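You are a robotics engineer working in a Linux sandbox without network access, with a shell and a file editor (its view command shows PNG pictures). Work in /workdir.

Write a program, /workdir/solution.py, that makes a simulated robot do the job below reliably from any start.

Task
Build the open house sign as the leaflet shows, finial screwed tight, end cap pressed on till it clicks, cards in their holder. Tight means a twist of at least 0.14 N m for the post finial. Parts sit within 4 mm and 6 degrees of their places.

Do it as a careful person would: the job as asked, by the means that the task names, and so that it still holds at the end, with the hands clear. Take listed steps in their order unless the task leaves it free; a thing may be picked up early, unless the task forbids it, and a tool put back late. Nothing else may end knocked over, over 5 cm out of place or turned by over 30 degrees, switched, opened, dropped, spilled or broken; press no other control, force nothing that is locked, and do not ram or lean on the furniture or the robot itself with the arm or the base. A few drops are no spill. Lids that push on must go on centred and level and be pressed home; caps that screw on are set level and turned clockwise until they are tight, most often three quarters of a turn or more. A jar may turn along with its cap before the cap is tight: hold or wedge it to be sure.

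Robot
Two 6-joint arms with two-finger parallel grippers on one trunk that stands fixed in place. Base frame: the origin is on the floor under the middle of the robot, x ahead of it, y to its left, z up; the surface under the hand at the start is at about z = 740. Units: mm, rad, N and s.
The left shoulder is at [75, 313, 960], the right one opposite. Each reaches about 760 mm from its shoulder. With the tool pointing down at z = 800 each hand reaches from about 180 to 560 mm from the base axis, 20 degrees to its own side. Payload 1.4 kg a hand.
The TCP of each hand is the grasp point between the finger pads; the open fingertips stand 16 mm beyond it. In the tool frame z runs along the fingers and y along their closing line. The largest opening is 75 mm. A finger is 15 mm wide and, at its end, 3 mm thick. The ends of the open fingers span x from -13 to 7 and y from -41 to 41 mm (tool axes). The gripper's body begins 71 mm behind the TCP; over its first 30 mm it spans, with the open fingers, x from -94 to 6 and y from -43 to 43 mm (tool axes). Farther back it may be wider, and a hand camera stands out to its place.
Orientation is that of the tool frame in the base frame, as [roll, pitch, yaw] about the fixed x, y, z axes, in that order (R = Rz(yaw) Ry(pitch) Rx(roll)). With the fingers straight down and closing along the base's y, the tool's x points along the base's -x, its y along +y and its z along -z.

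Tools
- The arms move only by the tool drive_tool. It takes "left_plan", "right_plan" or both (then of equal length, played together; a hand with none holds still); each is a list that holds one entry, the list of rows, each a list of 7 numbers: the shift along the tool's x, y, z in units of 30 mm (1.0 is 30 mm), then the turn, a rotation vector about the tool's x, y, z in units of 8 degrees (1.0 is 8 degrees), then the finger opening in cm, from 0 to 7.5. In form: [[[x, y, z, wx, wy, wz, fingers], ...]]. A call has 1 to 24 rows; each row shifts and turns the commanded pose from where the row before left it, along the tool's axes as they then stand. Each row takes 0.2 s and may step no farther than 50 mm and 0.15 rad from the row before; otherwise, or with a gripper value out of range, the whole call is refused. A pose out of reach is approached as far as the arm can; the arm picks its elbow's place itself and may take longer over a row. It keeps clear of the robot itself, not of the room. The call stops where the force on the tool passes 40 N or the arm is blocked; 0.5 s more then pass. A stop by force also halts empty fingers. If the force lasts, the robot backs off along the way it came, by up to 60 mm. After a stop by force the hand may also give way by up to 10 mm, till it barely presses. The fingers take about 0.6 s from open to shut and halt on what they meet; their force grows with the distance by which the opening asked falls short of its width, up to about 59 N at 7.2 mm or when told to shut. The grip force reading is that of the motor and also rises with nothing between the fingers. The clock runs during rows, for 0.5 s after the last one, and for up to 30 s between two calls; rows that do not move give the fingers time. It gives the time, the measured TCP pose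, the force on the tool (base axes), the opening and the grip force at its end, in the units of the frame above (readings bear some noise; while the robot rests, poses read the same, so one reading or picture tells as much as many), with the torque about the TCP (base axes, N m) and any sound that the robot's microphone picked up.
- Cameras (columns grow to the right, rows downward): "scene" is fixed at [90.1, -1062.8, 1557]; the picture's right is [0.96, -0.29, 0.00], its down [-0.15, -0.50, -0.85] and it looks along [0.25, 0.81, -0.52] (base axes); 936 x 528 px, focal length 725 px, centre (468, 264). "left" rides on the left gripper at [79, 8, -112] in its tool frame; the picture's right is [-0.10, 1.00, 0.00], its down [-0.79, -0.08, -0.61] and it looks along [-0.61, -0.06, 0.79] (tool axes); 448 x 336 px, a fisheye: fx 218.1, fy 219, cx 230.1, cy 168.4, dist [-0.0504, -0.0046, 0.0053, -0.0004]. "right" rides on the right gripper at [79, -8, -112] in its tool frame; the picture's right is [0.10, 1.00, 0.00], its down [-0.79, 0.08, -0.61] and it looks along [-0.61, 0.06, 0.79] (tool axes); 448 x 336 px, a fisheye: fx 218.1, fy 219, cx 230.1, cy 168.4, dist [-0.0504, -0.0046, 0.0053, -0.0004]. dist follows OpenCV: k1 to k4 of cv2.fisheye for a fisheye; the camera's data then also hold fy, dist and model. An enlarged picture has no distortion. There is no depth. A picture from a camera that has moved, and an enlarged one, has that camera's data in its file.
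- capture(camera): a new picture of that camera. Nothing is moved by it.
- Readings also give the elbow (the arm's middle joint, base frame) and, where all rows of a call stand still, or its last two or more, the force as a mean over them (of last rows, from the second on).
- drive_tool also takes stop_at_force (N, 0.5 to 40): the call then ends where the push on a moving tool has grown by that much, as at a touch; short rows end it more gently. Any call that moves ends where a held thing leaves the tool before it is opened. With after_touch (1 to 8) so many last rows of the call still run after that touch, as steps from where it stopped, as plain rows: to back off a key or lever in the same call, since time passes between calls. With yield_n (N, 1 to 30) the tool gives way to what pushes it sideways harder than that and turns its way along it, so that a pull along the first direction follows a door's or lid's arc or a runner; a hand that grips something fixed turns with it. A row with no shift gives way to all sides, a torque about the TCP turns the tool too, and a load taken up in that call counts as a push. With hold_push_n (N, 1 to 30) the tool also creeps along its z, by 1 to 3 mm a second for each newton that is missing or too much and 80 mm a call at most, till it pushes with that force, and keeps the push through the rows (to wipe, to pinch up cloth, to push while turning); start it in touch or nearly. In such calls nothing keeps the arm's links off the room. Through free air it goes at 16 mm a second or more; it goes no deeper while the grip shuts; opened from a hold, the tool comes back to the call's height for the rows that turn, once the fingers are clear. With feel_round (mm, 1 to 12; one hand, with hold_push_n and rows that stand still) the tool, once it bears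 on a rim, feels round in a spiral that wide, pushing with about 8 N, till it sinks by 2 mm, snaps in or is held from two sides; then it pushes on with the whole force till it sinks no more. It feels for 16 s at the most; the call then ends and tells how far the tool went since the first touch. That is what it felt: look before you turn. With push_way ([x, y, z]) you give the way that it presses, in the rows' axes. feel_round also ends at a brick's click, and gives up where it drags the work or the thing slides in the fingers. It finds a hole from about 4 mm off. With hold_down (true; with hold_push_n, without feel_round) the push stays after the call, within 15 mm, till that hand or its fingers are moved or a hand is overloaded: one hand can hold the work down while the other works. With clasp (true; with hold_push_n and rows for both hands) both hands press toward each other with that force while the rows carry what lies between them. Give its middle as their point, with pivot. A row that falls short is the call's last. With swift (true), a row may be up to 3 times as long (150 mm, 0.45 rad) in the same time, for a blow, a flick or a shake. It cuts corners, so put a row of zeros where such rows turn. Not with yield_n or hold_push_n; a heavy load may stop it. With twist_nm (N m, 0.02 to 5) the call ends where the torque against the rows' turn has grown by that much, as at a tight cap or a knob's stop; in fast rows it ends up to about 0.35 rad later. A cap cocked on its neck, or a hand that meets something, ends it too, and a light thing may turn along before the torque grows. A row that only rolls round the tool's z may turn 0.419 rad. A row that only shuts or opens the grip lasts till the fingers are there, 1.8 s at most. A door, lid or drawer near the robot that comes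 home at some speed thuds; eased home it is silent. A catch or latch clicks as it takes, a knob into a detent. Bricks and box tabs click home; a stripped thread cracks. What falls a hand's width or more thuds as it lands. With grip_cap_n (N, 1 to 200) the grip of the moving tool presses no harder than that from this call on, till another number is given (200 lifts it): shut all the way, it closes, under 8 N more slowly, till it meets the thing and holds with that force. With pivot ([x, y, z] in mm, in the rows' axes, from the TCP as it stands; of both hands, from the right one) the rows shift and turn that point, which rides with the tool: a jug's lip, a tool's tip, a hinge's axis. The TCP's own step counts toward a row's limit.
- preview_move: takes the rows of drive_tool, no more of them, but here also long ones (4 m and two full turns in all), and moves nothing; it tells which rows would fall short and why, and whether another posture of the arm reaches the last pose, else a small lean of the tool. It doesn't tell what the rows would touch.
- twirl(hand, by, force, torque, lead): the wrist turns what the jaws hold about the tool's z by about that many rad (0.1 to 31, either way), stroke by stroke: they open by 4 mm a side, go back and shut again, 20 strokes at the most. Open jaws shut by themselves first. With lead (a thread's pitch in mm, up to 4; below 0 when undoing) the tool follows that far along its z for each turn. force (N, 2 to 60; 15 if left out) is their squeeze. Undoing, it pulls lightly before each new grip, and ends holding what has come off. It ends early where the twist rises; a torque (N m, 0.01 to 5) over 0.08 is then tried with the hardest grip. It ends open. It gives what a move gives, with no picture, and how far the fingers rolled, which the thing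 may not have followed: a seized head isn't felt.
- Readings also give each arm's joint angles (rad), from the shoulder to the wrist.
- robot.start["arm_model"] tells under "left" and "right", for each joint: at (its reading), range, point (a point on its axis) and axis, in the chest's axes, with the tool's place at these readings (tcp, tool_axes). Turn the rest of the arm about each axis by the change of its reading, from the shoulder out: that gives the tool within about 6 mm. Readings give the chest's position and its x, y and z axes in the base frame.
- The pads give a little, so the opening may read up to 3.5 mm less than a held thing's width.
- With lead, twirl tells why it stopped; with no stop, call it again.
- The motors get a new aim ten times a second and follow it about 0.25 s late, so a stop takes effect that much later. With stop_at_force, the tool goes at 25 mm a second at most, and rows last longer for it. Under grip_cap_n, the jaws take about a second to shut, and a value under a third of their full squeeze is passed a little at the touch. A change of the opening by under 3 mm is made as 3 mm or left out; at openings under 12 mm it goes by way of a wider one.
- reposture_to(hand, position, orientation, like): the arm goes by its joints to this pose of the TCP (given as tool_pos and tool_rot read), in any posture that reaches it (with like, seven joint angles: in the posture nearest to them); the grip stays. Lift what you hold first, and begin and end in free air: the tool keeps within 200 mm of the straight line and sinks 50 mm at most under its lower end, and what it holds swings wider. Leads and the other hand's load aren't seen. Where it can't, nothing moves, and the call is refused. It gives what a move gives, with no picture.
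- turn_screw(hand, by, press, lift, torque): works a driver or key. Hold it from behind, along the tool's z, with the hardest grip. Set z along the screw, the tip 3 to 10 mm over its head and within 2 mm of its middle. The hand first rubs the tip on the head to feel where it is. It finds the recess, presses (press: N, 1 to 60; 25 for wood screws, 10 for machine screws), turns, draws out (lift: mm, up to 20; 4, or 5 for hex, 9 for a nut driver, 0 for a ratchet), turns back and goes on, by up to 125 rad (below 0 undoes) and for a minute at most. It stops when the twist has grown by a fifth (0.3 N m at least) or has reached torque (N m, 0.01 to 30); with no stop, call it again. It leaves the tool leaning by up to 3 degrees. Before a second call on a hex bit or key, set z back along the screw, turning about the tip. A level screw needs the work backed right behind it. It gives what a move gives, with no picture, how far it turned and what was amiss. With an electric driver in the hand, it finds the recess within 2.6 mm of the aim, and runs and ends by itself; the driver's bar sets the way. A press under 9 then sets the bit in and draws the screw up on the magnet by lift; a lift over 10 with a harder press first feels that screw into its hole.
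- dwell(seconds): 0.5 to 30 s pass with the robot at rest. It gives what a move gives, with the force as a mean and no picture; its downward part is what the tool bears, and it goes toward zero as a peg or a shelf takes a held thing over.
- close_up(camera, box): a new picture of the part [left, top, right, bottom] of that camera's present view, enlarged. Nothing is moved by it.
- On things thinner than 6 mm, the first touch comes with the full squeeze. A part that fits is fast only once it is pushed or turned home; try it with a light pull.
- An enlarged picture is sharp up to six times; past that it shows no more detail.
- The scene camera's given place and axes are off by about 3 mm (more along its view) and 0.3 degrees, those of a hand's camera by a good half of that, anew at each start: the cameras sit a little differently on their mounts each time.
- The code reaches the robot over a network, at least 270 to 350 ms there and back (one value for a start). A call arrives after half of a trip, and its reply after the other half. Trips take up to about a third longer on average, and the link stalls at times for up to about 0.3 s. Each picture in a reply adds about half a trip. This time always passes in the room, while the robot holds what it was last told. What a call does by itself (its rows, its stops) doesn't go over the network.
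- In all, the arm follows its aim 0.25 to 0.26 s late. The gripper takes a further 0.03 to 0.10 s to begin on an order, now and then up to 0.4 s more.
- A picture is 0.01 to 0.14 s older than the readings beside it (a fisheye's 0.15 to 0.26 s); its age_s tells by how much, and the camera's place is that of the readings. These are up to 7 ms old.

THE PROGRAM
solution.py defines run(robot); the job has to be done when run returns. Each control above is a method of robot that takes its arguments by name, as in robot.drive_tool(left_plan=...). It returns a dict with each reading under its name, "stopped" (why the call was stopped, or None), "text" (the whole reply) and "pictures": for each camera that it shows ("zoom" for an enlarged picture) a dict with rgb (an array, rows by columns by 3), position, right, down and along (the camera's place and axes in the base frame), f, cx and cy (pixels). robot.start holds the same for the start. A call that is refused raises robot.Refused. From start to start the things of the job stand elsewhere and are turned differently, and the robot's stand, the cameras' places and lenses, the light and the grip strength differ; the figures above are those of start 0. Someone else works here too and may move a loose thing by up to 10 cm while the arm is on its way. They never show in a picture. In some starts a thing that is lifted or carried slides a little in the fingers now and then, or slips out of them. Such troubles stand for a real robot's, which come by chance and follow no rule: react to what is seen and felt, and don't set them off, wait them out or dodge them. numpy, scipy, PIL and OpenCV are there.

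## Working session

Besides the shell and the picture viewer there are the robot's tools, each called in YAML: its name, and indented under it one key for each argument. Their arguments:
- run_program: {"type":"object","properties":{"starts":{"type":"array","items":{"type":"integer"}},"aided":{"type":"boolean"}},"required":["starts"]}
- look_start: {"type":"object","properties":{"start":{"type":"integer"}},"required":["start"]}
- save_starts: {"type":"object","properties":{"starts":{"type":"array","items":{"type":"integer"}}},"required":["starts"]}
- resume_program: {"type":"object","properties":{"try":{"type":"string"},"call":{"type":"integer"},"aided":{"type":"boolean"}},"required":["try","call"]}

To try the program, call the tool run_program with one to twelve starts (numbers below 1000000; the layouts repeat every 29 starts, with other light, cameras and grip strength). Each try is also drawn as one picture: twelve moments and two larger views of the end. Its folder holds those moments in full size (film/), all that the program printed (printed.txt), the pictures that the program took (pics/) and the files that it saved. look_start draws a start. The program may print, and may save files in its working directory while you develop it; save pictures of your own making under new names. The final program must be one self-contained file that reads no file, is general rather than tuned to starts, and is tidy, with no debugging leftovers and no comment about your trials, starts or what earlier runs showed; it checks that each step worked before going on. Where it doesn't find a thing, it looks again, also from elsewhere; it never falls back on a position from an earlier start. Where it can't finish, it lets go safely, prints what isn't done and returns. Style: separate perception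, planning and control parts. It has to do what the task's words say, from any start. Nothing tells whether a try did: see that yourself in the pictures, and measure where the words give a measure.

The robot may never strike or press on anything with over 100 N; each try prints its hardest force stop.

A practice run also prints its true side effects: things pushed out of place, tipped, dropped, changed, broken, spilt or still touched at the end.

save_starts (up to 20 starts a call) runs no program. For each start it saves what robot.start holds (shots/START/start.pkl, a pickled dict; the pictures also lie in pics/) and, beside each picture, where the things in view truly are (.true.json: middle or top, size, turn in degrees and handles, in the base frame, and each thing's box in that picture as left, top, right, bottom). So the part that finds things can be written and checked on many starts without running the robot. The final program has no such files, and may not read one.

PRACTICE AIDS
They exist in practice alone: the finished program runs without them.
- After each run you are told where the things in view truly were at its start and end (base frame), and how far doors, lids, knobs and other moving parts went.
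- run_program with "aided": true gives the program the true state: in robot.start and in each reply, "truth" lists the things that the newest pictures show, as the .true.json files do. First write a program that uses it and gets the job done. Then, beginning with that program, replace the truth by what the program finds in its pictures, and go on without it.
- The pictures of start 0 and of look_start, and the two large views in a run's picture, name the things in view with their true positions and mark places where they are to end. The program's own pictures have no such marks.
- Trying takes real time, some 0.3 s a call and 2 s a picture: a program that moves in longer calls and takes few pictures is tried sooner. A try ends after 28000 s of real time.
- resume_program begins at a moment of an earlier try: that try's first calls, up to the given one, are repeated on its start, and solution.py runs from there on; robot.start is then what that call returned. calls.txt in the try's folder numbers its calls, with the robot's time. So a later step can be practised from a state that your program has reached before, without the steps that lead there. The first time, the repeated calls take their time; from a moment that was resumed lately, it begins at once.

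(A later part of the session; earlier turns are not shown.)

```bash
cd /workdir && cat src/55_grasp.py src/60_hands.py
```

```text
# ======================================================================================
# Planning: grasps, and the way of a part from where it lies to its seat
# ======================================================================================

APPROACH = 40.0   # the hand comes up to a grasp, and leaves it, along its fingers from this far
LIFT = 25.0       # a part is lifted off, and set down from, this high
STANDOFF = 12.0   # a part is lined up this far before its first touch
OPEN_TO_TAKE, OPEN_TO_LEAVE = 14.0, 9.0


@dataclass
class Grasps:
    """Tool poses in a part's frame, each with the part's width between the fingers and a cost."""

    tools: np.ndarray
    widths: np.ndarray
    costs: np.ndarray

    def __getitem__(self, which):
        which = np.atleast_1d(which)
        return Grasps(self.tools[which], self.widths[which], self.costs[which])

    def __len__(self):
        return len(self.tools)

    def repeated(self, turns):
        return Grasps((turns[:, None] @ self.tools).reshape(-1, 4, 4), np.tile(self.widths, len(turns)),
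                      np.tile(self.costs, len(turns)))

    def choice(self, more_costs, count):
        """Indices of up to so many cheap and unlike grasps."""
        costs, chosen = self.costs + more_costs, []
        while len(chosen) < count and np.isfinite(costs).any():
            chosen.append(costs.argmin())
            unlike = (self.tools - self.tools[chosen[-1]]) / (0.4, 0.4, 0.4, 25)
            costs = costs + 2 * np.exp(-(unlike ** 2).sum((1, 2)))
            costs[chosen[-1]] = np.inf
        return np.array(chosen, int)


@dataclass
class Move:
    """What is to be done next with a part: 'take', 'place', 'hand over' or 'set down'."""

    kind: str
    cost: float
    part: np.ndarray = None  # the part's pose
    side: str = None         # the hand that takes it
    grasp: Grasps = None
    gap: float = None


@functools.cache
def grasps_of(name):
    part, rows = PARTS[name], []
    space = Space([(part.shape, pose())])
    for middle, line, width, cost in part.pinches:
        across = np.cross(line, Y if line[0] else X)
        for side, depth in itertools.product((1, -1), (0, 5, 9)):
            along = rot(np.arange(0, 360, 10)[:, None] * DEG * line) @ across
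            axes = np.stack(np.broadcast_arrays(np.cross(side * line, along), side * line, along), -1)
            tools = pose(middle - depth * along, axes)
            rows += [(tool, width, cost + (depth / 8) ** 2)
                     for tool in tools[space.of_hand(tools, width + OPEN_TO_TAKE) > 0]]
    return Grasps(*map(np.array, zip(*rows)))


def reach_cost(room):
    return np.where(room > 0, 6 * np.exp(-np.abs(room) / 0.1), np.inf)


def sweep_costs(arm, space, widths, stations, slack=0.0):
    """The costs of passing stations, each (array of tool poses, opening beyond the width); inf if barred."""
    shape = stations[0][0].shape[:-2]
    widths = np.broadcast_to(widths, shape).ravel()
    alive, room, clear, last = np.arange(len(widths)), np.inf, AMPLE, None
    for tools, extra in stations:
        tools = tools.reshape(-1, 4, 4)[alive]
        q, room_here = arm.solve(tools)
        room = np.minimum(room, room_here) * (1 if last is None else np.abs(q - last).max(1) < 1.2)
        clear = np.where(room > 0, clear, -1.0)
        for width in np.unique(widths[alive]):
            which = (clear > 0) & (widths[alive] == width)
            clear[which] = np.minimum(clear[which], space.of_hand(tools[which], min(width + extra, WIDEST)) + slack)
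        clear[clear > 0] = np.minimum(clear[clear > 0], space.of_limbs(arm.frames(q[clear > 0])) + slack)
        alive, room, last, clear = (values[clear > 0] for values in (alive, room, q, clear))
    costs = np.full(len(widths), np.inf)
    costs[alive] = reach_cost(room) + 4 * np.exp(-clear / 2)
    return costs.reshape(shape)


def strain_costs(arm, tools, way):
    """Grows with the levers at which a push along a way acts on the soft wrist joints."""
    frames = arm.frames(arm.solve(tools)[0])
    levers = [dot(np.cross((tools - frames[j])[..., :3, 3], way), frames[j][..., :3, arm.AXES[j]]) for j in (3, 4, 5)]
    return norm(np.stack(levers, -1)) / 20


def plan_brace(side, arm, poses, point, way):
    """The grasp of the post that best takes up a push."""
    grasps = grasps_of("post")
    tools = poses["post"] @ grasps.tools
    stations = [(tools @ pose(-step * Z), OPEN_TO_TAKE) for step in (0, APPROACH / 2, APPROACH)]
    costs = sweep_costs(arm, Space(surroundings(poses, "post")), grasps.widths, stations)
    costs += strain_costs(arm, tools, way) + norm(np.cross(tools[:, :3, 3] - point, way)) / 12
    k = costs.argmin()
    return Move("take", costs[k], poses["post"], side, grasps[k], grasps.widths[k] + OPEN_TO_TAKE)


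def plan_stroke(name, arms, poses):
    """The grasp from which a hand can turn an upright round part farthest clockwise, and that angle."""
    grasps, step, best = grasps_of(name), 10 * DEG, (Move("take", np.inf), 0.0)
    grasps = grasps[grasps.costs < 1.5]
    parts = poses[name] @ pose(axes=axis_turns(2, -step * np.arange(36)))
    tools = parts[:, None] @ grasps.tools
    for side, arm in arms.items():
        stations = [(tools @ pose(-back * Z), OPEN_TO_TAKE) for back in (0, APPROACH)]
        costs, q = sweep_costs(arm, Space(surroundings(poses, name)), grasps.widths, stations), arm.solve(tools)[0]
        costs[np.abs(q - np.roll(q, 1, 0)).max(-1) > 0.4] = np.inf
        for count in range(1, 16):
            costs = np.maximum(costs, np.roll(costs, -1, 0))
            total = costs + 2 * grasps.costs + 40 / count
            at, k = np.unravel_index(total.argmin(), total.shape)
            if total[at, k] < best[0].cost:
                best = Move("take", total[at, k], parts[at], side, grasps[k], grasps.widths[k] + OPEN_TO_TAKE), count * step
    return best


class Routes:
    """The ways by which the hands can bring one part to its seat, among things at given poses."""

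    CHANGE_COST = 6.0
    TRIED = 40

    def __init__(self, name, arms, poses):
        self.name, self.part, self.arms, self.poses = name, PARTS[name], arms, poses
        self.space = Space(surroundings(poses, name))
        self.onward = functools.cache(self.onward)
        self.depots = functools.cache(self.depots)

    def taking(self, side, grasps, parts, slack=0.0):
        """The costs (poses by grasps) of taking the part from, or setting it down at, given poses."""
        tools = parts[..., None, :, :] @ grasps.tools
        stations = [(tools, OPEN_TO_TAKE), (tools @ pose(-APPROACH * Z), OPEN_TO_TAKE), (shifted(tools, LIFT * Z), 0)]
        return sweep_costs(self.arms[side], self.space, grasps.widths, stations, slack)

    def takes(self, side, skewed):
        """For each grasp, the best move that takes the part from where it is.

        In a skewed grasp the fingers come a little askew, and the part turns into line as they shut.
        """
        grasps, at = grasps_of(self.name), self.poses[self.name]
        middle = apply(at, self.part.shape.middle)
        outward = np.cross(unit((middle - self.arms[side].origin) * (1, 1, 0)), Z)
        in_rack = apply(at, self.part.shape.vertices)[:, 2].min() > TABLE_TOP + 2.5
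        skews = [(0, 0)]
        if skewed and (in_rack or self.part.round):
            skews += [(0, 4)] if in_rack else [(0, 8), (0, 16)]
        elif skewed:
            skews = itertools.product((0, -15, 15, -30, 30, -42, 42), (0, 8))
        moves = [Move("take", np.inf)] * len(grasps)
        for yaw, lean in skews:
            parts = turned(turned(at, yaw * DEG * Z, middle), lean * DEG * outward, middle) @ self.part.turns
            tools = parts[:, None] @ grasps.tools
            tools[..., :3, 3] = ((at @ self.part.turns)[:, None] @ grasps.tools)[..., :3, 3]
            extra = OPEN_TO_TAKE + abs(yaw) + lean
            stations = [(tools, extra), (tools @ pose(-APPROACH * Z), extra), (shifted(tools, LIFT * Z), extra)]
            space = Space(surroundings(self.poses)) if yaw else self.space
            costs = sweep_costs(self.arms[side], space, grasps.widths, stations) + abs(yaw) / 6 + lean / 3
            for k, turn in enumerate(costs.argmin(0)):
                if costs[turn, k] < moves[k].cost:
                    moves[k] = Move("take", costs[turn, k], tools[turn, k] @ inv(grasps.tools[k]), side, grasps[k],
                                    min(grasps.widths[k] + extra, WIDEST))
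        return moves

    def places(self, side, grasps, slack=0.0):
        host = self.poses[self.part.host]
        back = -host[:3, :3] @ self.part.way
        seats = host @ self.part.seat @ self.part.turns
        tools = shifted(seats, self.part.spare * back)[:, None] @ grasps.tools
        way_in = np.linspace(self.part.travel + STANDOFF - self.part.spare, 0, 2 + int(self.part.travel / 40))
        stations = [(shifted(tools, step * back), 0) for step in way_in]
        stations += [(tools @ pose(-step * Z), OPEN_TO_LEAVE) for step in (0, APPROACH / 3, APPROACH)]
        costs = sweep_costs(self.arms[side], self.space, grasps.widths, stations, slack)
        if self.name == "cap":
            costs += strain_costs(self.arms[side], tools, back)
        return [Move("place", costs[turn, k], seats[turn]) for k, turn in enumerate(costs.argmin(0))]

    def hand_overs(self, side, grasps, changes):
        other = OTHER[side]
        takers = self.onward(other, changes)
        takers = takers[takers.choice(0, self.TRIED)]
        random = np.random.default_rng(0)
        parts = pose(random.uniform((330, -90, 900), (440, 90, 1080), (900, 3)),
                     Rotation.random(900, random).as_matrix()) @ pose(-self.part.shape.middle)
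        parts = parts[self.space.clearance(parts, part_skin(self.name)) >= AMPLE]

        def meeting_costs(hand, held):
            tools = parts[:, None] @ held.tools
            stations = [(tools @ pose(-step * Z), 2 * OPEN_TO_TAKE) for step in (0, APPROACH)]
            return sweep_costs(self.arms[hand], self.space, held.widths, stations, -15)

        giving, taking, moves = meeting_costs(side, grasps), meeting_costs(other, takers) + takers.costs, []
        for k, tool in enumerate(grasps.tools):
            giver = Space(hand_bodies(tool, grasps.widths[k]) + hand_bodies(tool, grasps.widths[k] + OPEN_TO_TAKE)[:2])
            clear = np.full(len(takers), AMPLE)
            for width, extra in itertools.product(np.unique(takers.widths), (0, OPEN_TO_TAKE)):
                which = takers.widths == width
                clear[which] = np.minimum(clear[which], giver.of_hand(takers.tools[which], min(width + extra, WIDEST)))
            costs = giving[:, k, None] + taking + np.where(clear > 2, 6 * np.exp(-np.abs(clear) / 5), np.inf)
            moves.append(self.first_free_meeting(side, grasps[k], takers, parts, costs))
        return moves

    def first_free_meeting(self, side, grasp, takers, parts, costs):
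        """The cheapest of the meetings (poses by takers) at which the two arms keep clear of each other."""
        giver, taker = self.arms[side], self.arms[OTHER[side]]
        for at, k in zip(*np.unravel_index(np.argsort(costs, axis=None)[:6], costs.shape)):
            if np.isfinite(costs[at, k]):
                bodies = giver.bodies(giver.solve(parts[at] @ grasp.tools[0])[0], grasp.widths[0])
                q = taker.solve(parts[at] @ takers.tools[k:k + 1])[0]
                if min(Space(bodies).of_limbs(taker.frames(q))[0],
                       Space(bodies[:len(LIMBS)]).of_arm(taker, q, WIDEST)[0]) > 10:
                    return Move("hand over", costs[at, k] + self.CHANGE_COST, parts[at], OTHER[side], takers[k],
                                min(takers.widths[k] + OPEN_TO_TAKE, WIDEST))
        return Move("hand over", np.inf)

    def depots(self, changes):
        """Free poses on the table, each with the cost of getting the part from there to its seat."""
        nearest = max(260, self.poses["base"][0, 3] - 190)
        spots = np.array([(x, y, 0) for x in np.arange(nearest, nearest + 200, 25) for y in range(-300, 301, 25)])
        neighbours, found = Space(surroundings(self.poses, self.name)[1:]), []
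        for rest, risk in zip(self.part.rests, self.part.steady):
            lying = resting(self.name, rest)
            parts = pose(spots[:, None], rot(np.arange(0, 360, 20)[:, None] * DEG * Z)) @ lying
            clear = neighbours.clearance(parts.reshape(-1, 4, 4), part_skin(self.name), 20.0).reshape(parts.shape[:2])
            merit, chosen = np.median(clear, 1) - 0.06 * norm(spots - (340, 0, 0)), []
            for _ in range(6):
                chosen.append(merit.argmax())
                merit[norm(spots - spots[chosen[-1]]) < 70] = -np.inf
            parts, clear = parts[chosen][clear[chosen] > 0], clear[chosen][clear[chosen] > 0]
            costs = np.full(len(parts), np.inf)
            for side in SIDES:
                takers = self.onward(side, changes).repeated(self.part.turns[:1 if rest[2, 2] > 0.99 else None])
                takers = takers[Space([TABLE]).of_hand(lying @ takers.tools, 40) > 0.5]
                takers = takers[takers.choice(0, self.TRIED)]
                costs = np.minimum(costs, (self.taking(side, takers, parts) + takers.costs).min(1, initial=np.inf))
            found.append((parts, costs + risk + 2 - 2 * clear / AMPLE))
        parts, costs = map(np.concatenate, zip(*found))
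        return parts[np.isfinite(costs)], costs[np.isfinite(costs)]

    def set_downs(self, side, grasps, changes, slack=0.0, later=None):
        """Moves to a depot, from which these routes (or later ones) lead on."""
        parts, onward = (later or self).depots(changes)
        if not len(parts):
            return [Move("set down", np.inf)] * len(grasps)
        costs = self.taking(side, grasps, parts, slack) + onward[:, None] + self.CHANGE_COST
        return [Move("set down", costs[at, k], parts[at]) for k, at in enumerate(costs.argmin(0))]

    def from_hand(self, side, grasps, changes, slack=0.0):
        """For each grasp, the best next move, with at most so many changes of grasp to come."""
        options = [self.places(side, grasps, slack)]
        if changes and len(grasps) and not self.part.round:
            options.append(self.hand_overs(side, grasps, changes - 1))
        if changes and len(grasps) and self.part.steady:
            options.append(self.set_downs(side, grasps, changes - 1, slack))
        return [cheapest(moves) for moves in zip(*options)]

    def onward(self, side, changes):
        """The grasps from which a hand gets the part to its seat, with their whole costs."""
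        grasps = grasps_of(self.name)
        if changes:
            grasps = grasps[grasps.choice(0, 2 * self.TRIED)]
        costs = grasps.costs + [move.cost for move in self.from_hand(side, grasps, changes)]
        return Grasps(grasps.tools, grasps.widths, costs)[np.isfinite(costs)]

    def best_take(self, sequel, skewed, count=None):
        """The best move that takes the part up; sequel gives the moves that would follow grasps."""
        grasps, moves = grasps_of(self.name), [Move("take", np.inf)]
        for side in SIDES:
            takes = self.takes(side, skewed)
            costs = np.array([move.cost for move in takes])
            chosen = grasps.choice(costs, count) if count else np.flatnonzero(np.isfinite(costs))
            if len(chosen):
                moves += [replace(takes[k], cost=costs[k] + grasps.costs[k] + then.cost)
                          for k, then in zip(chosen, sequel(side, grasps[chosen]))]
        return cheapest(moves)

    def first_move(self):
        best = Move("take", np.inf)
        for changes, skewed, enough in ((0, False, 7), (0, True, 10), (1, False, 15), (1, True, 22), (2, True, 0)):
            take = self.best_take(functools.partial(self.from_hand, changes=changes), skewed, changes and self.TRIED)
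            best = cheapest([best, take])
            if best.cost < enough:
                break
        return best

    def next_move(self, side, grasp):
        for changes in range(3):
            move = self.from_hand(side, grasp, changes, slack=2.0)[0]
            if move.cost < 8 + 14 * changes:
                break
        return move


def cheapest(moves):
    return min(moves, key=lambda move: move.cost)


# ======================================================================================
# Control: moving the arms
# ======================================================================================

class Trouble(Exception):
    """A step did not go as it should; the text says how."""


class Hands:
    """Drives the soft arms by joint angles, making up for their friction and droop from the readings."""

    FRICTION = np.array([0.8, 3.2, 1.5, 6.5, 6.5, 7.5]) / 1000  # how far each joint trails its aim
    STIFFNESS = np.array([400, 400, 400, 17, 17, 17])           # N m for each rad
    FLEX = 0.3  # under a push the links bend by this share of what the motors give

    def __init__(self, robot, belief):
        self.robot, self.belief, self.reply = robot, belief, robot.start
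        self.drawn = {side: Kinematics(side, robot.start) for side in SIDES}
        self.aim, self.opening = dict(belief.q), dict.fromkeys(SIDES, WIDEST)
        self.droop = {side: np.zeros(6) for side in SIDES}
        self.heard = ""

    def call(self, control, **arguments):
        self.reply = control(**arguments)
        self.heard += self.reply["text"].split("chest axes")[-1]
        self.belief.read(self.reply)

    def renew_aim(self, side):
        """Commands the present pose outright, so that the aim from which rows count is known."""
        self.aim[side], self.belief.flex[side] = self.within_limits(side, self.belief.q[side]), 0.0
        tool = self.drawn[side].tool(self.aim[side])
        self.call(self.robot.reposture_to, hand=side, position=tool[:3, 3].tolist(),
                  orientation=Rotation.from_matrix(tool[:3, :3]).as_euler("xyz").tolist(),
                  like=list(map(float, self.reply[f"{side}_joint angles"])))

    def within_limits(self, side, q):
        return np.clip(q, self.drawn[side].low + (0.01, 0.01, -0.05, 0.01, 0.01, 0.01), self.drawn[side].high - 0.01)

    def drive(self, aims, pace=1.0, pressing=False, **options):
        """Leads each named hand through its joint aims, in rows of at most pace times the longest allowed."""
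        tracks = {side: np.vstack([self.aim[side], self.within_limits(side, np.array(q))]) for side, q in aims.items()}
        knots = np.arange(len(next(iter(tracks.values()))), dtype=float)

        def rows_at(side, times):
            tools = self.drawn[side].tool(np.stack([np.interp(times, knots, q) for q in tracks[side].T], 1))
            steps = inv(tools[:-1]) @ tools[1:]
            return np.c_[steps[:, :3, 3] / 30, rotvec(steps[:, :3, :3]) / (8 * DEG),
                         np.full(len(steps), self.opening[side] / 10)]

        fine = np.linspace(0, knots[-1], 8 * len(knots) - 7)
        sizes = np.max([np.maximum(norm(rows[:, :3]) / 1.45, norm(rows[:, 3:6]) / 0.95)
                        for rows in (rows_at(side, fine) for side in tracks)], 0)
        counts = np.maximum(np.ceil(8 * sizes.reshape(-1, 8).max(1) / pace), 1)
        times = np.concatenate([[0], *(k + np.arange(1, count + 1) / count for k, count in enumerate(counts))])
        for first in range(0, len(times) - 1, 24):
            plans = {f"{side}_plan": [rows_at(side, times[first:first + 25]).tolist()] for side in tracks}
            self.call(self.robot.drive_tool, **plans, **options)
            if why := self.reply["stopped"]:
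                for side in tracks:
                    self.renew_aim(side)
                raise Trouble(f"a move was stopped: {why}")
        for side, track in tracks.items():
            self.aim[side] = track[-1]
            self.belief.flex[side] = pressing * self.FLEX * (self.belief.q[side] + self.droop[side] - self.aim[side])
        self.belief.follow_joints()

    def joints_for(self, side, tools):
        q, room = self.belief.arms[side].solve(tools @ inv(self.belief.local[side]))
        if np.min(room) < -0.12:
            raise Trouble(f"the {side} hand can't reach that far")
        return q

    def lead(self, side, step):
        """How far the aim must lie beyond the joints while they make a step."""
        return self.droop[side] + np.clip(step, -self.FRICTION, self.FRICTION)

    def go(self, side, waypoints, pace=1.0):
        """Goes through joint waypoints in free air, and learns the droop from where it arrives."""
        aims = waypoints + self.lead(side, np.diff([self.belief.q[side], *waypoints], axis=0))
        self.drive({side: [*aims, aims[-1]]}, pace)
        self.droop[side] = np.clip(self.droop[side] + 0.4 * (waypoints[-1] - self.belief.q[side]), -0.05, 0.05)

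    def reach(self, side, tool, step=12.0):
        """Goes straight to a true tool pose."""
        start = self.belief[side]
        count = int(norm(difference(tool, start) * (1, 1, 1, 150, 150, 150)) / step) + 1
        self.go(side, self.joints_for(side, np.array([between(start, tool, k / count) for k in range(1, count + 1)])))

    def bend_for(self, side, force, point, torque=(0, 0, 0)):
        """How far the aim must lie beyond the joints to press with a force at a point."""
        jacobian = self.belief.arms[side].jacobian(self.belief.q[side], point)
        return (1 + self.FLEX) * jacobian.T @ np.r_[np.asarray(force) / 1000, torque] / self.STIFFNESS

    def grip(self, side, opening, force=200):
        self.opening[side] = float(np.clip(opening, 0, WIDEST))
        self.drive({side: [self.aim[side]] * 3}, grip_cap_n=force)
        return self.belief.gap[side]


class Glide:
    """Leads a hand along a straight way, on which tool_at gives its pose for each depth.

    While the joints keep turning the same way their lag stays the same, so that a point of the
    hand (nose gives it in the tool's frame) can be steered finely by small shifts of the aim.
    """

    def __init__(self, hands, side, tool_at, nose=lambda: np.zeros(3)):
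        self.hands, self.side, self.tool_at, self.nose = hands, side, tool_at, nose
        self.bias, self.asked, self.steps = np.zeros(6), self.depth, 0

    @property
    def way(self):
        return (self.tool_at(1) - self.tool_at(0))[:3, 3]

    @property
    def point(self):
        return apply(self.hands.belief[self.side], self.nose())

    def miss(self, depth):
        return self.point - apply(self.tool_at(depth), self.nose())

    @property
    def depth(self):
        return self.miss(0) @ self.way

    @property
    def aside(self):
        return norm(self.miss(self.depth))

    def aims(self, depths):
        def joints(depth):
            tool = self.tool_at(depth)
            return self.hands.joints_for(self.side, shifted(turned(tool, self.bias[3:], apply(tool, self.nose())), self.bias[:3]))

        ahead = np.where(np.diff([self.asked, *depths]) < 0, -10, 10)
        self.asked = depths[-1]
        return np.array([joints(depth) + self.hands.lead(self.side, joints(depth + step) - joints(depth))
                         for depth, step in zip(depths, ahead)])

    def stations(self, depth, step):
        return np.linspace(self.asked, depth, int(abs(depth - self.asked) / step) + 3)[1:]

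    def steer_to(self, depth):
        """Goes on through free air, and learns from where the nose arrives."""
        self.hands.drive({self.side: self.aims(self.stations(depth, 8))})
        askew = difference(self.hands.belief[self.side], self.tool_at(depth))[3:]
        trace("steer", depth, self.miss(depth), askew / DEG)
        self.steps += 1
        self.bias -= max(0.75 - 0.1 * self.steps, 0.45) * np.r_[self.miss(depth), askew * (norm(askew) > 0.8 * DEG)]

    def home_in(self, depth, within, tries=4):
        for _ in range(tries):
            self.steer_to(depth)
            if self.aside < within:
                break

    def press_to(self, depth, force=0.0, wiggle=0.0):
        """Goes on in touch and ends pushing with a force; a wiggle circles about the way meanwhile."""
        aims = self.aims([*self.stations(depth, 3)] + [depth] * (16 if wiggle else 1))
        way, point, count = self.way, self.point, len(aims)
        aims += np.minimum(np.arange(1, count + 1) / 3, 1)[:, None] * self.hands.bend_for(self.side, force * way, point)
        jacobian = self.hands.belief.arms[self.side].jacobian(self.hands.belief.q[self.side], point)
        for k in range(1, count - 1) if wiggle else ():
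            out = wiggle * min(k / (count - 6), 1) * rot(way * k * 1.2) @ unit(np.cross(way, (1, 2, 3)))
            aims[k] += np.linalg.solve(jacobian, np.r_[out, 0, 0, 0]) + self.hands.bend_for(self.side, 0.6 * out, point)
        self.hands.drive({self.side: aims}, pressing=True)
        trace("press", depth, force, wiggle, "->", self.depth, self.miss(self.depth), difference(self.hands.belief[self.side], self.tool_at(depth))[3:] / DEG, self.hands.reply[f"{self.side}_contact_force"])
        return self.depth

    def relax(self):
        hands, side = self.hands, self.side
        self.asked = self.depth
        hands.drive({side: [hands.belief.q[side] + hands.belief.flex[side] + hands.droop[side]] * 2}, pace=0.5)
```

```bash
cd /workdir && cat src/70_job.py dev.py exp/r1.py exp/r4.py go.sh mk.sh tr.sh fs.sh ed.py
```

```text
# ======================================================================================
# The job
# ======================================================================================

STEPS = ("post", "arm", "peg", "panel", "cap", "rider", "finial", "holder", "cards")


class Worker:
    """Fetches parts and brings them to their seats."""

    def __init__(self, robot):
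        self.belief = RobotBelief(robot.start)
        self.eyes, self.hands = Eyes(robot, self.belief), Hands(robot, self.belief)
        self.built = ["base"]

    # ---- getting about

    def obstacles(self, side):
        load = self.belief.load(side)
        return surroundings(self.belief.poses(), load and load[0]) + self.belief.bodies(OTHER[side])

    def path(self, side, goal):
        belief, space = self.belief, Space(self.obstacles(side))
        arm, gap, load = belief.arms[side], max(belief.gap[side], self.hands.opening[side]), belief.load(side)
        if Space(belief.bodies(OTHER[side])).of_arm(arm, goal[None], gap, load)[0] < 0:
            return None
        return find_path(arm, space, gap, load, belief.q[side], goal)

    def park(self, side):
        if np.abs(self.belief.q[side] - PARKED[side]).max() > 0.1:
            self.follow_path(side, self.path(side, PARKED[side]))

    def follow_path(self, side, path):
        if path is None:
            raise Trouble(f"the {side} arm finds no free way")
        self.hands.go(side, path, pace=0.8 if self.belief.load(side) else 1.0)

    def travel(self, side, goal):
        path = self.path(side, goal)
        if path is None and not self.belief.load(OTHER[side]):
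            self.park(OTHER[side])
            path = self.path(side, goal)
        self.follow_path(side, path)

    def make_room(self, side, tools):
        """Parks the other arm if it is near poses that this hand is to take."""
        q = self.belief.arms[side].solve(np.array(tools))[0]
        if Space(self.belief.bodies(OTHER[side])).of_arm(self.belief.arms[side], q, WIDEST).min() < AMPLE:
            self.park(OTHER[side])

    # ---- looking

    def check_sign(self, views):
        for name in self.built[1:]:
            self.belief.loosen(name, spread(0.1, 0.15))
        base = self.belief["base"]
        return self.eyes.follow(views, self.built, [on_table(base, 0.2, 0.06), on_table(base, 5, 2)])

    def check_lying(self, name, camera):
        shape, at = PARTS[name].shape, self.belief[name]
        views = [self.eyes.whole(camera)] + self.eyes.close(camera, apply(at, shape.middle), min(shape.radius, 60) + 15)
        self.check_sign(views)
        return self.eyes.follow(views, [name], [on_table(at, 0.5, 0.5), on_table(at, 6, 8, 1)])

    def check_held(self, name, side, views):
        if self.belief.gap[side] < min(width for _, _, width, _ in PARTS[name].pinches) - 3.6:
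            raise Trouble(f"the {name} has slipped out of the hand")
        back = adjoint(inv(self.belief.local[name]))
        slips = [spread((0.5, 0.15, 0.5), np.array([0.3, 1, 0.3])), spread((3, 1, 3), np.array([1.5, 5, 1.5])),
                 spread((8, 1, 8), np.array([3, 15, 3]))]
        return self.eyes.follow(views, [name], [back @ slip @ back.T for slip in slips], least=0.2)

    def look_at_held(self, name, side):
        shape = PARTS[name].shape
        middle = apply(self.belief[name], shape.middle)
        views = [self.eyes.whole(side), *self.eyes.close(side, self.belief[side][:3, 3], shape.radius + 20)]
        for camera in ("scene", OTHER[side]):
            if self.eyes.in_sight(camera, apply(self.belief[name], part_skin(name)), name) > 0.3:
                views += self.eyes.close(camera, middle, shape.radius + 20)
        self.check_sign(views)
        self.check_held(name, side, views)

    # ---- taking

    def close_on(self, name, side, grasp):
        width = grasp.widths[0]
        gap = self.hands.grip(side, 0, 25 if name == "cards" else 200)
        trace("gap", gap, width)
        if not width - 4 < gap < width + 2.5:
            raise Trouble(f"the fingers shut to {gap:.0f} mm on the {name}")
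        held = self.belief.relative(name, side)[0]
        pinch = apply(held, grasp.tools[0][:3, 3])
        held = shifted(turned(held, swing(held[:3, :3] @ grasp.tools[0][:3, 1], Y), pinch), -pinch[1] * Y)
        back = adjoint(inv(held))
        self.belief.put(name, held, back @ spread(1.5, np.array([1.5, 2, 1.5])) @ back.T, side)

    def come_up(self, name, move, look):
        """Brings the open fingers round a part; look checks where the part is."""
        side = move.side
        self.belief.reframe(name, move.part)
        on_part = inv(self.belief[name]) @ move.part @ move.grasp.tools[0]

        def tool_at(depth):
            return self.belief[name] @ on_part @ pose(depth * Z)

        self.hands.opening[side] = max(move.gap, 50)
        self.travel(side, self.hands.joints_for(side, tool_at(-APPROACH)))
        look()
        self.hands.opening[side] = move.gap
        glide = Glide(self.hands, side, tool_at)
        glide.home_in(10 - APPROACH, 2.5, tries=2)
        glide.steer_to(-16)
        glide.steer_to(-6)
        look()
        glide.home_in(0, 1.0, tries=3)

    def take(self, name, move):
        def look():
            if not self.check_lying(name, side):
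                raise Trouble(f"the {name} isn't where it was")

        side, tool = move.side, move.part @ move.grasp.tools[0]
        self.make_room(side, [tool, tool @ pose(-APPROACH * Z)])
        self.come_up(name, move, look)
        self.close_on(name, side, move.grasp)
        self.hands.reach(side, shifted(self.belief[side], LIFT * Z), step=6)
        self.look_at_held(name, side)
        trace("held", unscrew(self.belief.local[name] @ move.grasp.tools[0]) / (1, 1, 1, DEG, DEG, DEG))

    def let_go(self, side):
        self.hands.grip(side, max(self.belief.gap[side] + OPEN_TO_LEAVE + 2, 16))
        self.hands.reach(side, self.belief[side] @ pose(-APPROACH * Z), step=8)

    def hand_over(self, name, side, move):
        def look():
            middle, radius = apply(self.belief[name], PARTS[name].shape.middle), PARTS[name].shape.radius + 10
            self.check_held(name, side, [view for camera in SIDES for view in self.eyes.close(camera, middle, radius)]
                            + [self.eyes.whole(move.side)])

        tool = move.part @ inv(self.belief.local[name])
        self.make_room(side, [tool])
        self.travel(side, self.hands.joints_for(side, tool))
        self.come_up(name, replace(move, part=self.belief[name]), look)
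        self.close_on(name, move.side, move.grasp)
        self.let_go(side)
        self.look_at_held(name, move.side)

    def set_down(self, name, side, move):
        def tool_at(depth):
            return shifted(move.part, -depth * Z) @ inv(self.belief.local[name])

        self.make_room(side, [tool_at(-LIFT), tool_at(0)])
        self.travel(side, self.hands.joints_for(side, tool_at(-LIFT)))
        self.look_at_held(name, side)
        glide = Glide(self.hands, side, tool_at)
        for depth in (-16, -9, -4):
            glide.steer_to(depth)
        glide.press_to(1, 1.5)
        glide.relax()
        lying = shifted(move.part, (self.belief[name] - move.part)[:3, 3] * (1, 1, 0))
        self.belief.put(name, lying, on_table(lying, 2, 3, 0.5))
        self.let_go(side)
        if not self.check_lying(name, side):
            raise Trouble(f"the {name} didn't stay where it was set down")

    # ---- placing

    def watch(self, side, spots, tools, way):
        """Brings the other hand's camera to see spots from across this hand's line of sight."""
        belief, other = self.belief, OTHER[side]
        arm = belief.arms[side]
        sweep = [body for q in arm.solve(np.array(tools))[0] for body in arm.bodies(q, belief.gap[side] + OPEN_TO_LEAVE)]
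        own = unit(belief[f"{side} camera"][:3, 3] - spots.mean(0))
        blind = unit(own - way * (own @ way))
        options = viewpoints(belief, other, spots, self.obstacles(other), self.obstacles(other) + sweep,
                             lambda ways: -1.5 * (ways @ blind) ** 2 - (ways @ own) ** 2 + 2 * np.minimum(ways[:, 2], 0.55))
        self.hands.opening[other] = WIDEST
        for q in options[:4]:
            path = self.path(other, q)
            if path is not None:
                return self.follow_path(other, path)

    def views_of(self, spot, side):
        views = [view for camera in (side, OTHER[side]) for view in (self.eyes.whole(camera), *self.eyes.close(camera, spot, 60))]
        return views + (self.eyes.close("scene", spot, 80) if self.eyes.in_sight("scene", spot + 25 * circle(8)) > 0.4 else [])

    def look_at_joint(self, name, glide):
        views = self.views_of(glide.point, glide.side)
        self.check_sign(views)
        self.check_held(name, glide.side, views)
        trace("seen", glide.depth, glide.miss(glide.depth), difference(self.belief[glide.side], glide.tool_at(0))[3:] / DEG)

    def enter(self, name, glide, mouth):
        """Gets a part's nose into the mouth that lies at the given depth."""
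        for attempt in range(5):
            self.look_at_joint(name, glide)
            for gap in (8, 5):
                glide.steer_to(mouth - gap)
            self.look_at_joint(name, glide)
            glide.steer_to(mouth - 3.5)
            glide.home_in(mouth - 2, 0.6)
            for force, wiggle in ((1, 0), (2, 1.5)):
                if glide.press_to(mouth + 4, force, wiggle) > mouth + 3:
                    return
            self.look_at_joint(name, glide)
            if glide.depth > mouth + 2.5:
                return
            glide.relax()
            glide.steer_to(mouth - STANDOFF)
        raise Trouble(f"the {name} doesn't go in")

    def push_home(self, name, glide, goal):
        while glide.asked < goal - 1 and glide.depth > glide.asked - 5:
            glide.press_to(min(glide.asked + 15, goal), 1)
        for force, wiggle in ((3, 0), (3, 1), (5, 1.5), (10, 1)):
            glide.press_to(min(glide.depth + 8, goal), force, wiggle)
            self.belief.loosen(glide.side, spread(1, 0.3))
            self.look_at_joint(name, glide)
            if glide.depth > goal - 0.8:
                return glide.relax()
        glide.relax()
        raise Trouble(f"the {name} doesn't go home")

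    def place(self, name, side, move):
        part, belief, hands = PARTS[name], self.belief, self.hands
        belief.reframe(name, belief[name] @ inv(move.part) @ belief[part.host] @ part.seat)

        def tool_at(depth):
            return belief[part.host] @ shifted(part.seat, (depth - part.travel) * part.way + part.lift * Z) @ inv(belief.local[name])

        way, goal = belief[part.host][:3, :3] @ part.way, part.travel - part.spare
        tools = [tool_at(-STANDOFF), tool_at(goal / 2), tool_at(goal), tool_at(goal) @ pose(-APPROACH * Z)]
        self.make_room(side, tools)
        self.travel(side, hands.joints_for(side, tools[0]))
        mouth = apply(belief[part.host] @ part.seat, part.noses[0]) - way * (part.travel + 4)
        self.watch(side, mouth + 12 * circle(5) @ rot(swing(Z, way)).T, tools, way)
        checkpoint(self, name + " lined up")
        glide = Glide(hands, side, tool_at)
        for nose in part.noses:
            mouth = norm(np.subtract(nose, part.noses[0]))
            glide.nose = lambda: apply(belief.local[name], nose)
            while glide.asked < mouth - STANDOFF - 5:
                glide.press_to(min(glide.asked + 25, mouth - STANDOFF))
            self.enter(name, glide, mouth)
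        {"cap": self.press_on, "finial": self.screw_on}.get(name, self.push_home)(name, glide, goal)
        belief.hang(name, part.host)
        trace("released at", unscrew(inv(part.seat) @ belief.local[name]) / (1, 1, 1, DEG, DEG, DEG))
        belief.put(name, part.seat, spread(1.5, 1), part.host)
        self.let_go(side)
        views = self.views_of(apply(belief[name], part.shape.middle), side)
        self.check_sign(views)
        ok = self.eyes.follow(views, [name], [spread(0, 0), spread(5, 3)])
        trace("PLACED", name, ok, unscrew(inv(part.seat) @ belief.local[name]) / (1, 1, 1, DEG, DEG, DEG))
        self.built.append(name)
        if name == "finial":
            self.tighten(name)

    def press_on(self, name, glide, goal):
        """Presses a part on till it clicks, while the other hand holds the post and pushes back."""
        belief, hands, side, other = self.belief, self.hands, glide.side, OTHER[glide.side]
        glide.relax()
        brace = plan_brace(other, belief.arms[other], belief.poses(), glide.point, glide.way)
        trace("brace", brace.cost, strain_costs(belief.arms[side], belief[side], glide.way))
        self.come_up("post", brace, lambda: self.check_sign([self.eyes.whole(other), *self.eyes.close(other, belief[other][:3, 3], 80)]))
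        hands.grip(other, 0)
        hands.grip(side, 0)
        at_ease, hands.heard = dict(hands.aim), ""
        bends = {side: hands.bend_for(side, glide.way, glide.point), other: hands.bend_for(other, -glide.way, belief[other][:3, 3])}
        for force in (6, 12, 17, 22, 27, 32):
            hands.drive({hand: at_ease[hand] + np.linspace(force - 4, force, 4)[:, None] * bends[hand] for hand in SIDES}, pressing=True)
            trace("cap", force, glide.depth, glide.miss(glide.depth), [hands.reply[f"{hand}_contact_force"] for hand in SIDES])
            if "click" in hands.heard:
                break
        hands.drive({hand: np.linspace(hands.aim[hand], belief.q[hand] + belief.flex[hand] + hands.droop[hand], 6)[1:] for hand in SIDES})
        self.look_at_joint(name, glide)
        self.let_go(other)

    def screw_on(self, name, glide, goal):
        glide.press_to(glide.depth + 3, 3, 1)
        self.look_at_joint(name, glide)
        glide.relax()

    def tighten(self, name):
        belief, hands = self.belief, self.hands
        move, stroke = plan_stroke(name, belief.arms, belief.poses())
        side = move.side
        trace("stroke", side, move.cost, stroke / DEG, move.grasp.tools[0][2])
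        self.park(OTHER[side])
        self.come_up(name, move, lambda: self.check_sign([self.eyes.whole(side), *self.eyes.close(side, belief[name][:3, 3], 60)]))
        checkpoint(self, "at finial")
        frame = belief[name]
        tools = np.array([turned(belief[side], -angle * frame[:3, 2], frame[:3, 3]) for angle in np.arange(0, stroke + 0.01, 5 * DEG)])
        for k in range(int(10 / stroke) + 1):
            trace("gap", hands.grip(side, 0, 12))
            q = hands.joints_for(side, tools)
            aims = q[1:] + hands.lead(side, np.diff(q, axis=0))
            for j in range(0, len(aims), 4):
                hands.drive({side: aims[j:j + 4]})
                lag = (belief.q[side] - q[1:][j:j + 4][-1])
                wrench = np.linalg.solve(belief.arms[side].jacobian(belief.q[side], frame[:3, 3]).T, lag * hands.STIFFNESS) * (1e3, 1e3, 1e3, 1, 1, 1)
                torque = hands.reply[f"{side}_torque"]
                self.eyes.whole(side)
                trace("turn", k, j * 5, torque, wrench, [DEV["truth"]["finial"][k] for k in ("centre", "yaw", "tilt")], DEV["truth"]["base"]["yaw"])
            hands.grip(side, move.gap)
            hands.go(side, q[::-2])
        trace(DEV["truth"]["finial"])
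        self.let_go(side)

    def advance(self, name):
        """Makes the next move that brings a part nearer to its seat."""
        belief, side = self.belief, self.belief.parent[name]
        routes = Routes(name, belief.arms, belief.poses())
        if side is None:
            move = routes.first_move()
        else:
            move = routes.next_move(side, Grasps(inv(belief.local[name])[None], np.array([belief.gap[side] + 1]), np.zeros(1)))
        trace("MOVE", name, move.kind, side or move.side, move.cost)
        if not np.isfinite(move.cost):
            raise Trouble(f"no way is found to bring the {name} to its place")
        if side is None:
            self.take(name, move)
        else:
            {"place": self.place, "hand over": self.hand_over, "set down": self.set_down}[move.kind](name, side, move)
        checkpoint(self, name + " " + move.kind)


# ---- development only
import pickle, time, os, traceback
np.set_printoptions(precision=2, suppress=True, linewidth=200)
DEV = dict(log=None, n=0, calls=0, pics=0, t0=time.time(), truth={}, robot=None)
def trace(*a):
    if DEV['log'] is None: DEV['log'] = open('trace.txt', 'w')
    print('%d %.0fs' % (DEV['calls'], time.time() - DEV['t0']), *[round(float(x), 2) if isinstance(x, (float, np.floating)) else x for x in a], file=DEV['log'], flush=True)
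def overlay(belief, view, names):
    im = np.ascontiguousarray(view.picture.rgb.astype('u1')); poses = belief.poses()
    for n in names:
        p = Probes(view.picture, PARTS[n].shape, belief.relative(n, view.camera)[0], view.things(belief, poses, n), spread(0, 0), 260)
        if p.count:
            for u, v in zip(p.pixels, Match([p], [np.eye(6)]).pull(np.zeros(p.count))[0]):
                cv2.circle(im, tuple(int(x) for x in u * 16), 10, (0, 255, 0) if v > .35 else (255, 0, 255), -1, cv2.LINE_AA, 4)
    if im.shape[1] > 448: im = cv2.resize(im[:, 204:732], (448, 448), interpolation=cv2.INTER_AREA)
    return np.pad(im, ((0, 448 - len(im)), (0, 0), (0, 0)))
def trace_fit(belief, s, views, names):
    if not views or DEV.get('quiet'): return
    DEV['n'] += 1; n = names[0]; c = views[0].camera; m = PARTS[n].shape.middle
    a, b = belief.relative(n, c)[0], s.belief.relative(n, c)[0]
    trace('fit#%d' % DEV['n'], n + '+' * (len(names) - 1), 'exp %d found %.2f moved %.1fmm %.1fdeg' % (s.expected, s.found, norm(apply(a, m) - apply(b, m)), norm(difference(a, b)[3:]) / DEG))
    if n != 'base' or s.found < .45 or DEV.get('all'):
        show = set(names) | {k for k in s.belief.poses() if k == 'base' or s.belief.parent[k] in PARTS}
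        cv2.imwrite('f%03d.jpg' % DEV['n'], np.hstack([overlay(s.belief, v, show) for v in views])[..., ::-1])
def checkpoint(w, tag):
    keep = {k: v for k, v in vars(w).items() if k not in ('belief', 'eyes', 'hands')}
    b = dict(vars(w.belief)); b['arms'] = {s: a.flaws for s, a in b['arms'].items()}
    pickle.dump((keep, b, w.eyes.tones, {k: getattr(w.hands, k) for k in ('aim', 'opening', 'droop')}, {**DEV['start']}), open('cp_%d.pkl' % DEV['calls'], 'wb'))
    trace('checkpoint', tag)
def restore(cls, robot, path):
    keep, b, tones, h, start = pickle.load(open(path, 'rb')); robot.start = DEV['start'] = start
    w = cls(robot); vars(w).update(keep); w.eyes.tones = tones; vars(w.hands).update(h)
    for s, f in b.pop('arms').items(): w.belief.arms[s].flaws = f
    vars(w.belief).update(b); DEV['calls'] = int(path.split('_')[-1][:-4]); return w
NAMES = {'sign base': 'base', 'sign parts rack': 'rack', 'sign post': 'post', 'sign arm': 'arm', 'brass locking peg': 'peg', 'hanging sign panel': 'panel', 'rider strip': 'rider', 'card holder': 'holder', 'sales card pack': 'cards', 'arm end cap': 'cap', 'post finial': 'finial', 'sign leaflet': 'leaflet'}
def true_pose(t):
    n = NAMES[t['name']]; T = pose(np.r_[t['centre'][:2], 0], rot(Z * t['yaw'] * DEG)) @ resting(n, PARTS[n].rests[0])
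    if n in ('panel', 'rider'): T[2, 3] = t['foot_top_z'][0]
    return T
class Spy:
    def __init__(s, robot): s.r = robot; s.start = DEV['start'] = robot.start; s.Refused = robot.Refused; s.note(robot.start)
    def note(s, r):
        for t in r.get('truth', []):
            if t['name'] in NAMES: DEV['truth'][NAMES[t['name']]] = t
    def __getattr__(s, name):
        def f(**k):
            try: r = getattr(s.r, name)(**k)
            except s.Refused as e: trace('REFUSED', name, e); raise
            DEV['calls'] += 1; s.note(r)
            if 'chest axes' in r['text']:
                extra = r['text'].split('chest axes')[-1].split('\n')[1:]
                if extra: trace('TEXT', name, ' | '.join(extra)[:330])
            return r
        return f
def begin(robot):
    w=Worker(Spy(robot)); B=w.belief
    for h in SIDES: w.hands.renew_aim(h)
    def upd(views):
        for n,t in DEV['truth'].items():
            if n not in B.local: T=true_pose(t); B.put(n,T,on_table(T,2,2,{'base':.02,'panel':2,'rider':2,'finial':2}.get(n,.2)))
        w.check_sign(views)
        for n in B.poses():
            if n!='base': w.eyes.follow(views,[n],[spread(0,0)])
    DEV['quiet']=True
    upd([w.eyes.overview('scene')])
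    for h in SIDES: w.park(h)
    for h in SIDES:
        for q in LOOKOUTS[h]: w.travel(h,q); upd([w.eyes.overview(h)])
        w.park(h)
    for h in SIDES: trace(h,B.arms[h].flaws/np.r_[[DEG]*6,1,1,1,[DEG]*7])
    DEV['quiet']=False; checkpoint(w,'surveyed')
    return w
def run(robot):
    w=restore(Worker,Spy(robot),CP) if CP else begin(robot)
    try:
        for name in (TODO if "/" not in TODO else " ".join(TODO).split("/")[int(w.belief["base"][1,3]<-60)].split()):
            while name not in w.built: w.advance(name)
    except (Trouble,SystemExit) as e: trace('END',repr(e)); print(repr(e))
def search(g,mouth,r0,r1,f0,f1,d0,d1,drag,rate=.9,tap=0):
    H=g.hands; side=g.side; way,point=g.way,g.point; t=np.linspace(0,1,21)
    q=g.aims(list(mouth+d0+(d1-d0)*t)+[mouth+d1]*2)
    J=H.belief.arms[side].jacobian(H.belief.q[side],point); Ji=np.linalg.inv(J)[:,:3]
    base=H.lead(side,Ji@way*10); u0=unit(np.cross(way,(1,2,3)))
    for k in range(23):
        f=f1 if k>20 else (f0+(f1-f0)*t[k])*(1+tap*(-1)**k)
        q[k]+=H.bend_for(side,f*way,point)
        if k<=20:
            u=rot(way*k*rate)@u0; v=np.cross(way,u)
            q[k]+=Ji@u*(r0+(r1-r0)*t[k])+H.lead(side,Ji@v*5)-base+H.bend_for(side,drag*v,point)
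    H.drive({side:q},pressing=True)
def enter(self,name,glide,mouth):
    target='post' if self.belief['base'][0,3]<490 and self.belief['base'][1,3]>-150 else 'arm'
    if name!=target: return Worker_enter(self,name,glide,mouth)
    R=np.random.default_rng(); tool_at=glide.tool_at; e=np.zeros(3); glide.tool_at=lambda d:shifted(tool_at(d),e)
    S=[None,(2.5,.3,.5,1.5,0,2,.3),(.3,2.5,1.5,1.5,1,2,.6),(2.5,.3,1.5,2,1,2,.8),(2.5,.3,1,1.2,1,2,.2,.7,1)]
    for k in range(25):
        self.look_at_joint(name,glide)
        e[:]=unit(np.cross(glide.way,R.normal(size=3)))*R.uniform(.5,2.5)
        glide.steer_to(-6); glide.steer_to(-4); glide.steer_to(-2); off=glide.miss(glide.depth)+e
        if k%5: search(glide,0,*S[k%5])
        else: glide.press_to(1,1.5)
        d1=glide.depth; d2=glide.press_to(d1+4,1)
        self.eyes.whole(OTHER[glide.side]); T=DEV['truth']
        d=901.5-T['post']['centre'][2] if name=='post' else T['arm']['centre'][1]-(T['base']['centre'][1]+85)+140
        trace('TRIAL',name,k%5,off,norm(off),d1,d2,'true',d)
        glide.relax(); self.hands.drive({glide.side:glide.aims(glide.stations(-10,3))})
    raise SystemExit
Worker_enter=Worker.enter; Worker.enter=enter
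#!/bin/bash
# go.sh [checkpoint] [todo...]
cd /workdir; cp=${1:-}; shift
{ [ -n "$cp" ] && [ "$cp" != - ] && echo "CP='/workdir/runs/$cp.pkl'" || echo "CP=None"; [ -n "$1" ] && echo "TODO='$*'.split()" || echo "TODO=STEPS"; } > exp/cfg.py
./mk.sh exp/cfg.py exp/r1.py
#!/bin/bash
cat /workdir/src/*.py /workdir/dev.py "$@" > /workdir/solution.py && python3 -m py_compile /workdir/solution.py
#!/bin/bash
# tr.sh run [pattern]
grep -E "${2:-.}" $(ls -d /workdir/runs/$1*|head -1)/trace.txt | cut -c1-${W:-150}
#!/bin/bash
# fs.sh run cols scale n...
r=$(ls -d /workdir/runs/$1*|head -1); c=$2; s=$3; shift 3
python3 /workdir/sheet.py /workdir/v/a.png $c $s $(for n in "$@"; do printf "$r/f%03d.jpg " $n; done)
def sub(f,a,b,n=1):
    p=f if '/' in f or f=='dev.py' else '/workdir/src/'+f
    s=open(p).read(); assert a in s,(f,a); open(p,'w').write(s.replace(a,b) if n==0 else s.replace(a,b,n))
def cut(f,a,b,new):
    p=f if '/' in f or f=='dev.py' else '/workdir/src/'+f
    s=open(p).read(); i=s.index(a); j=s.index(b,i+1) if b else len(s); open(p,'w').write(s[:i]+new+s[j:])
```

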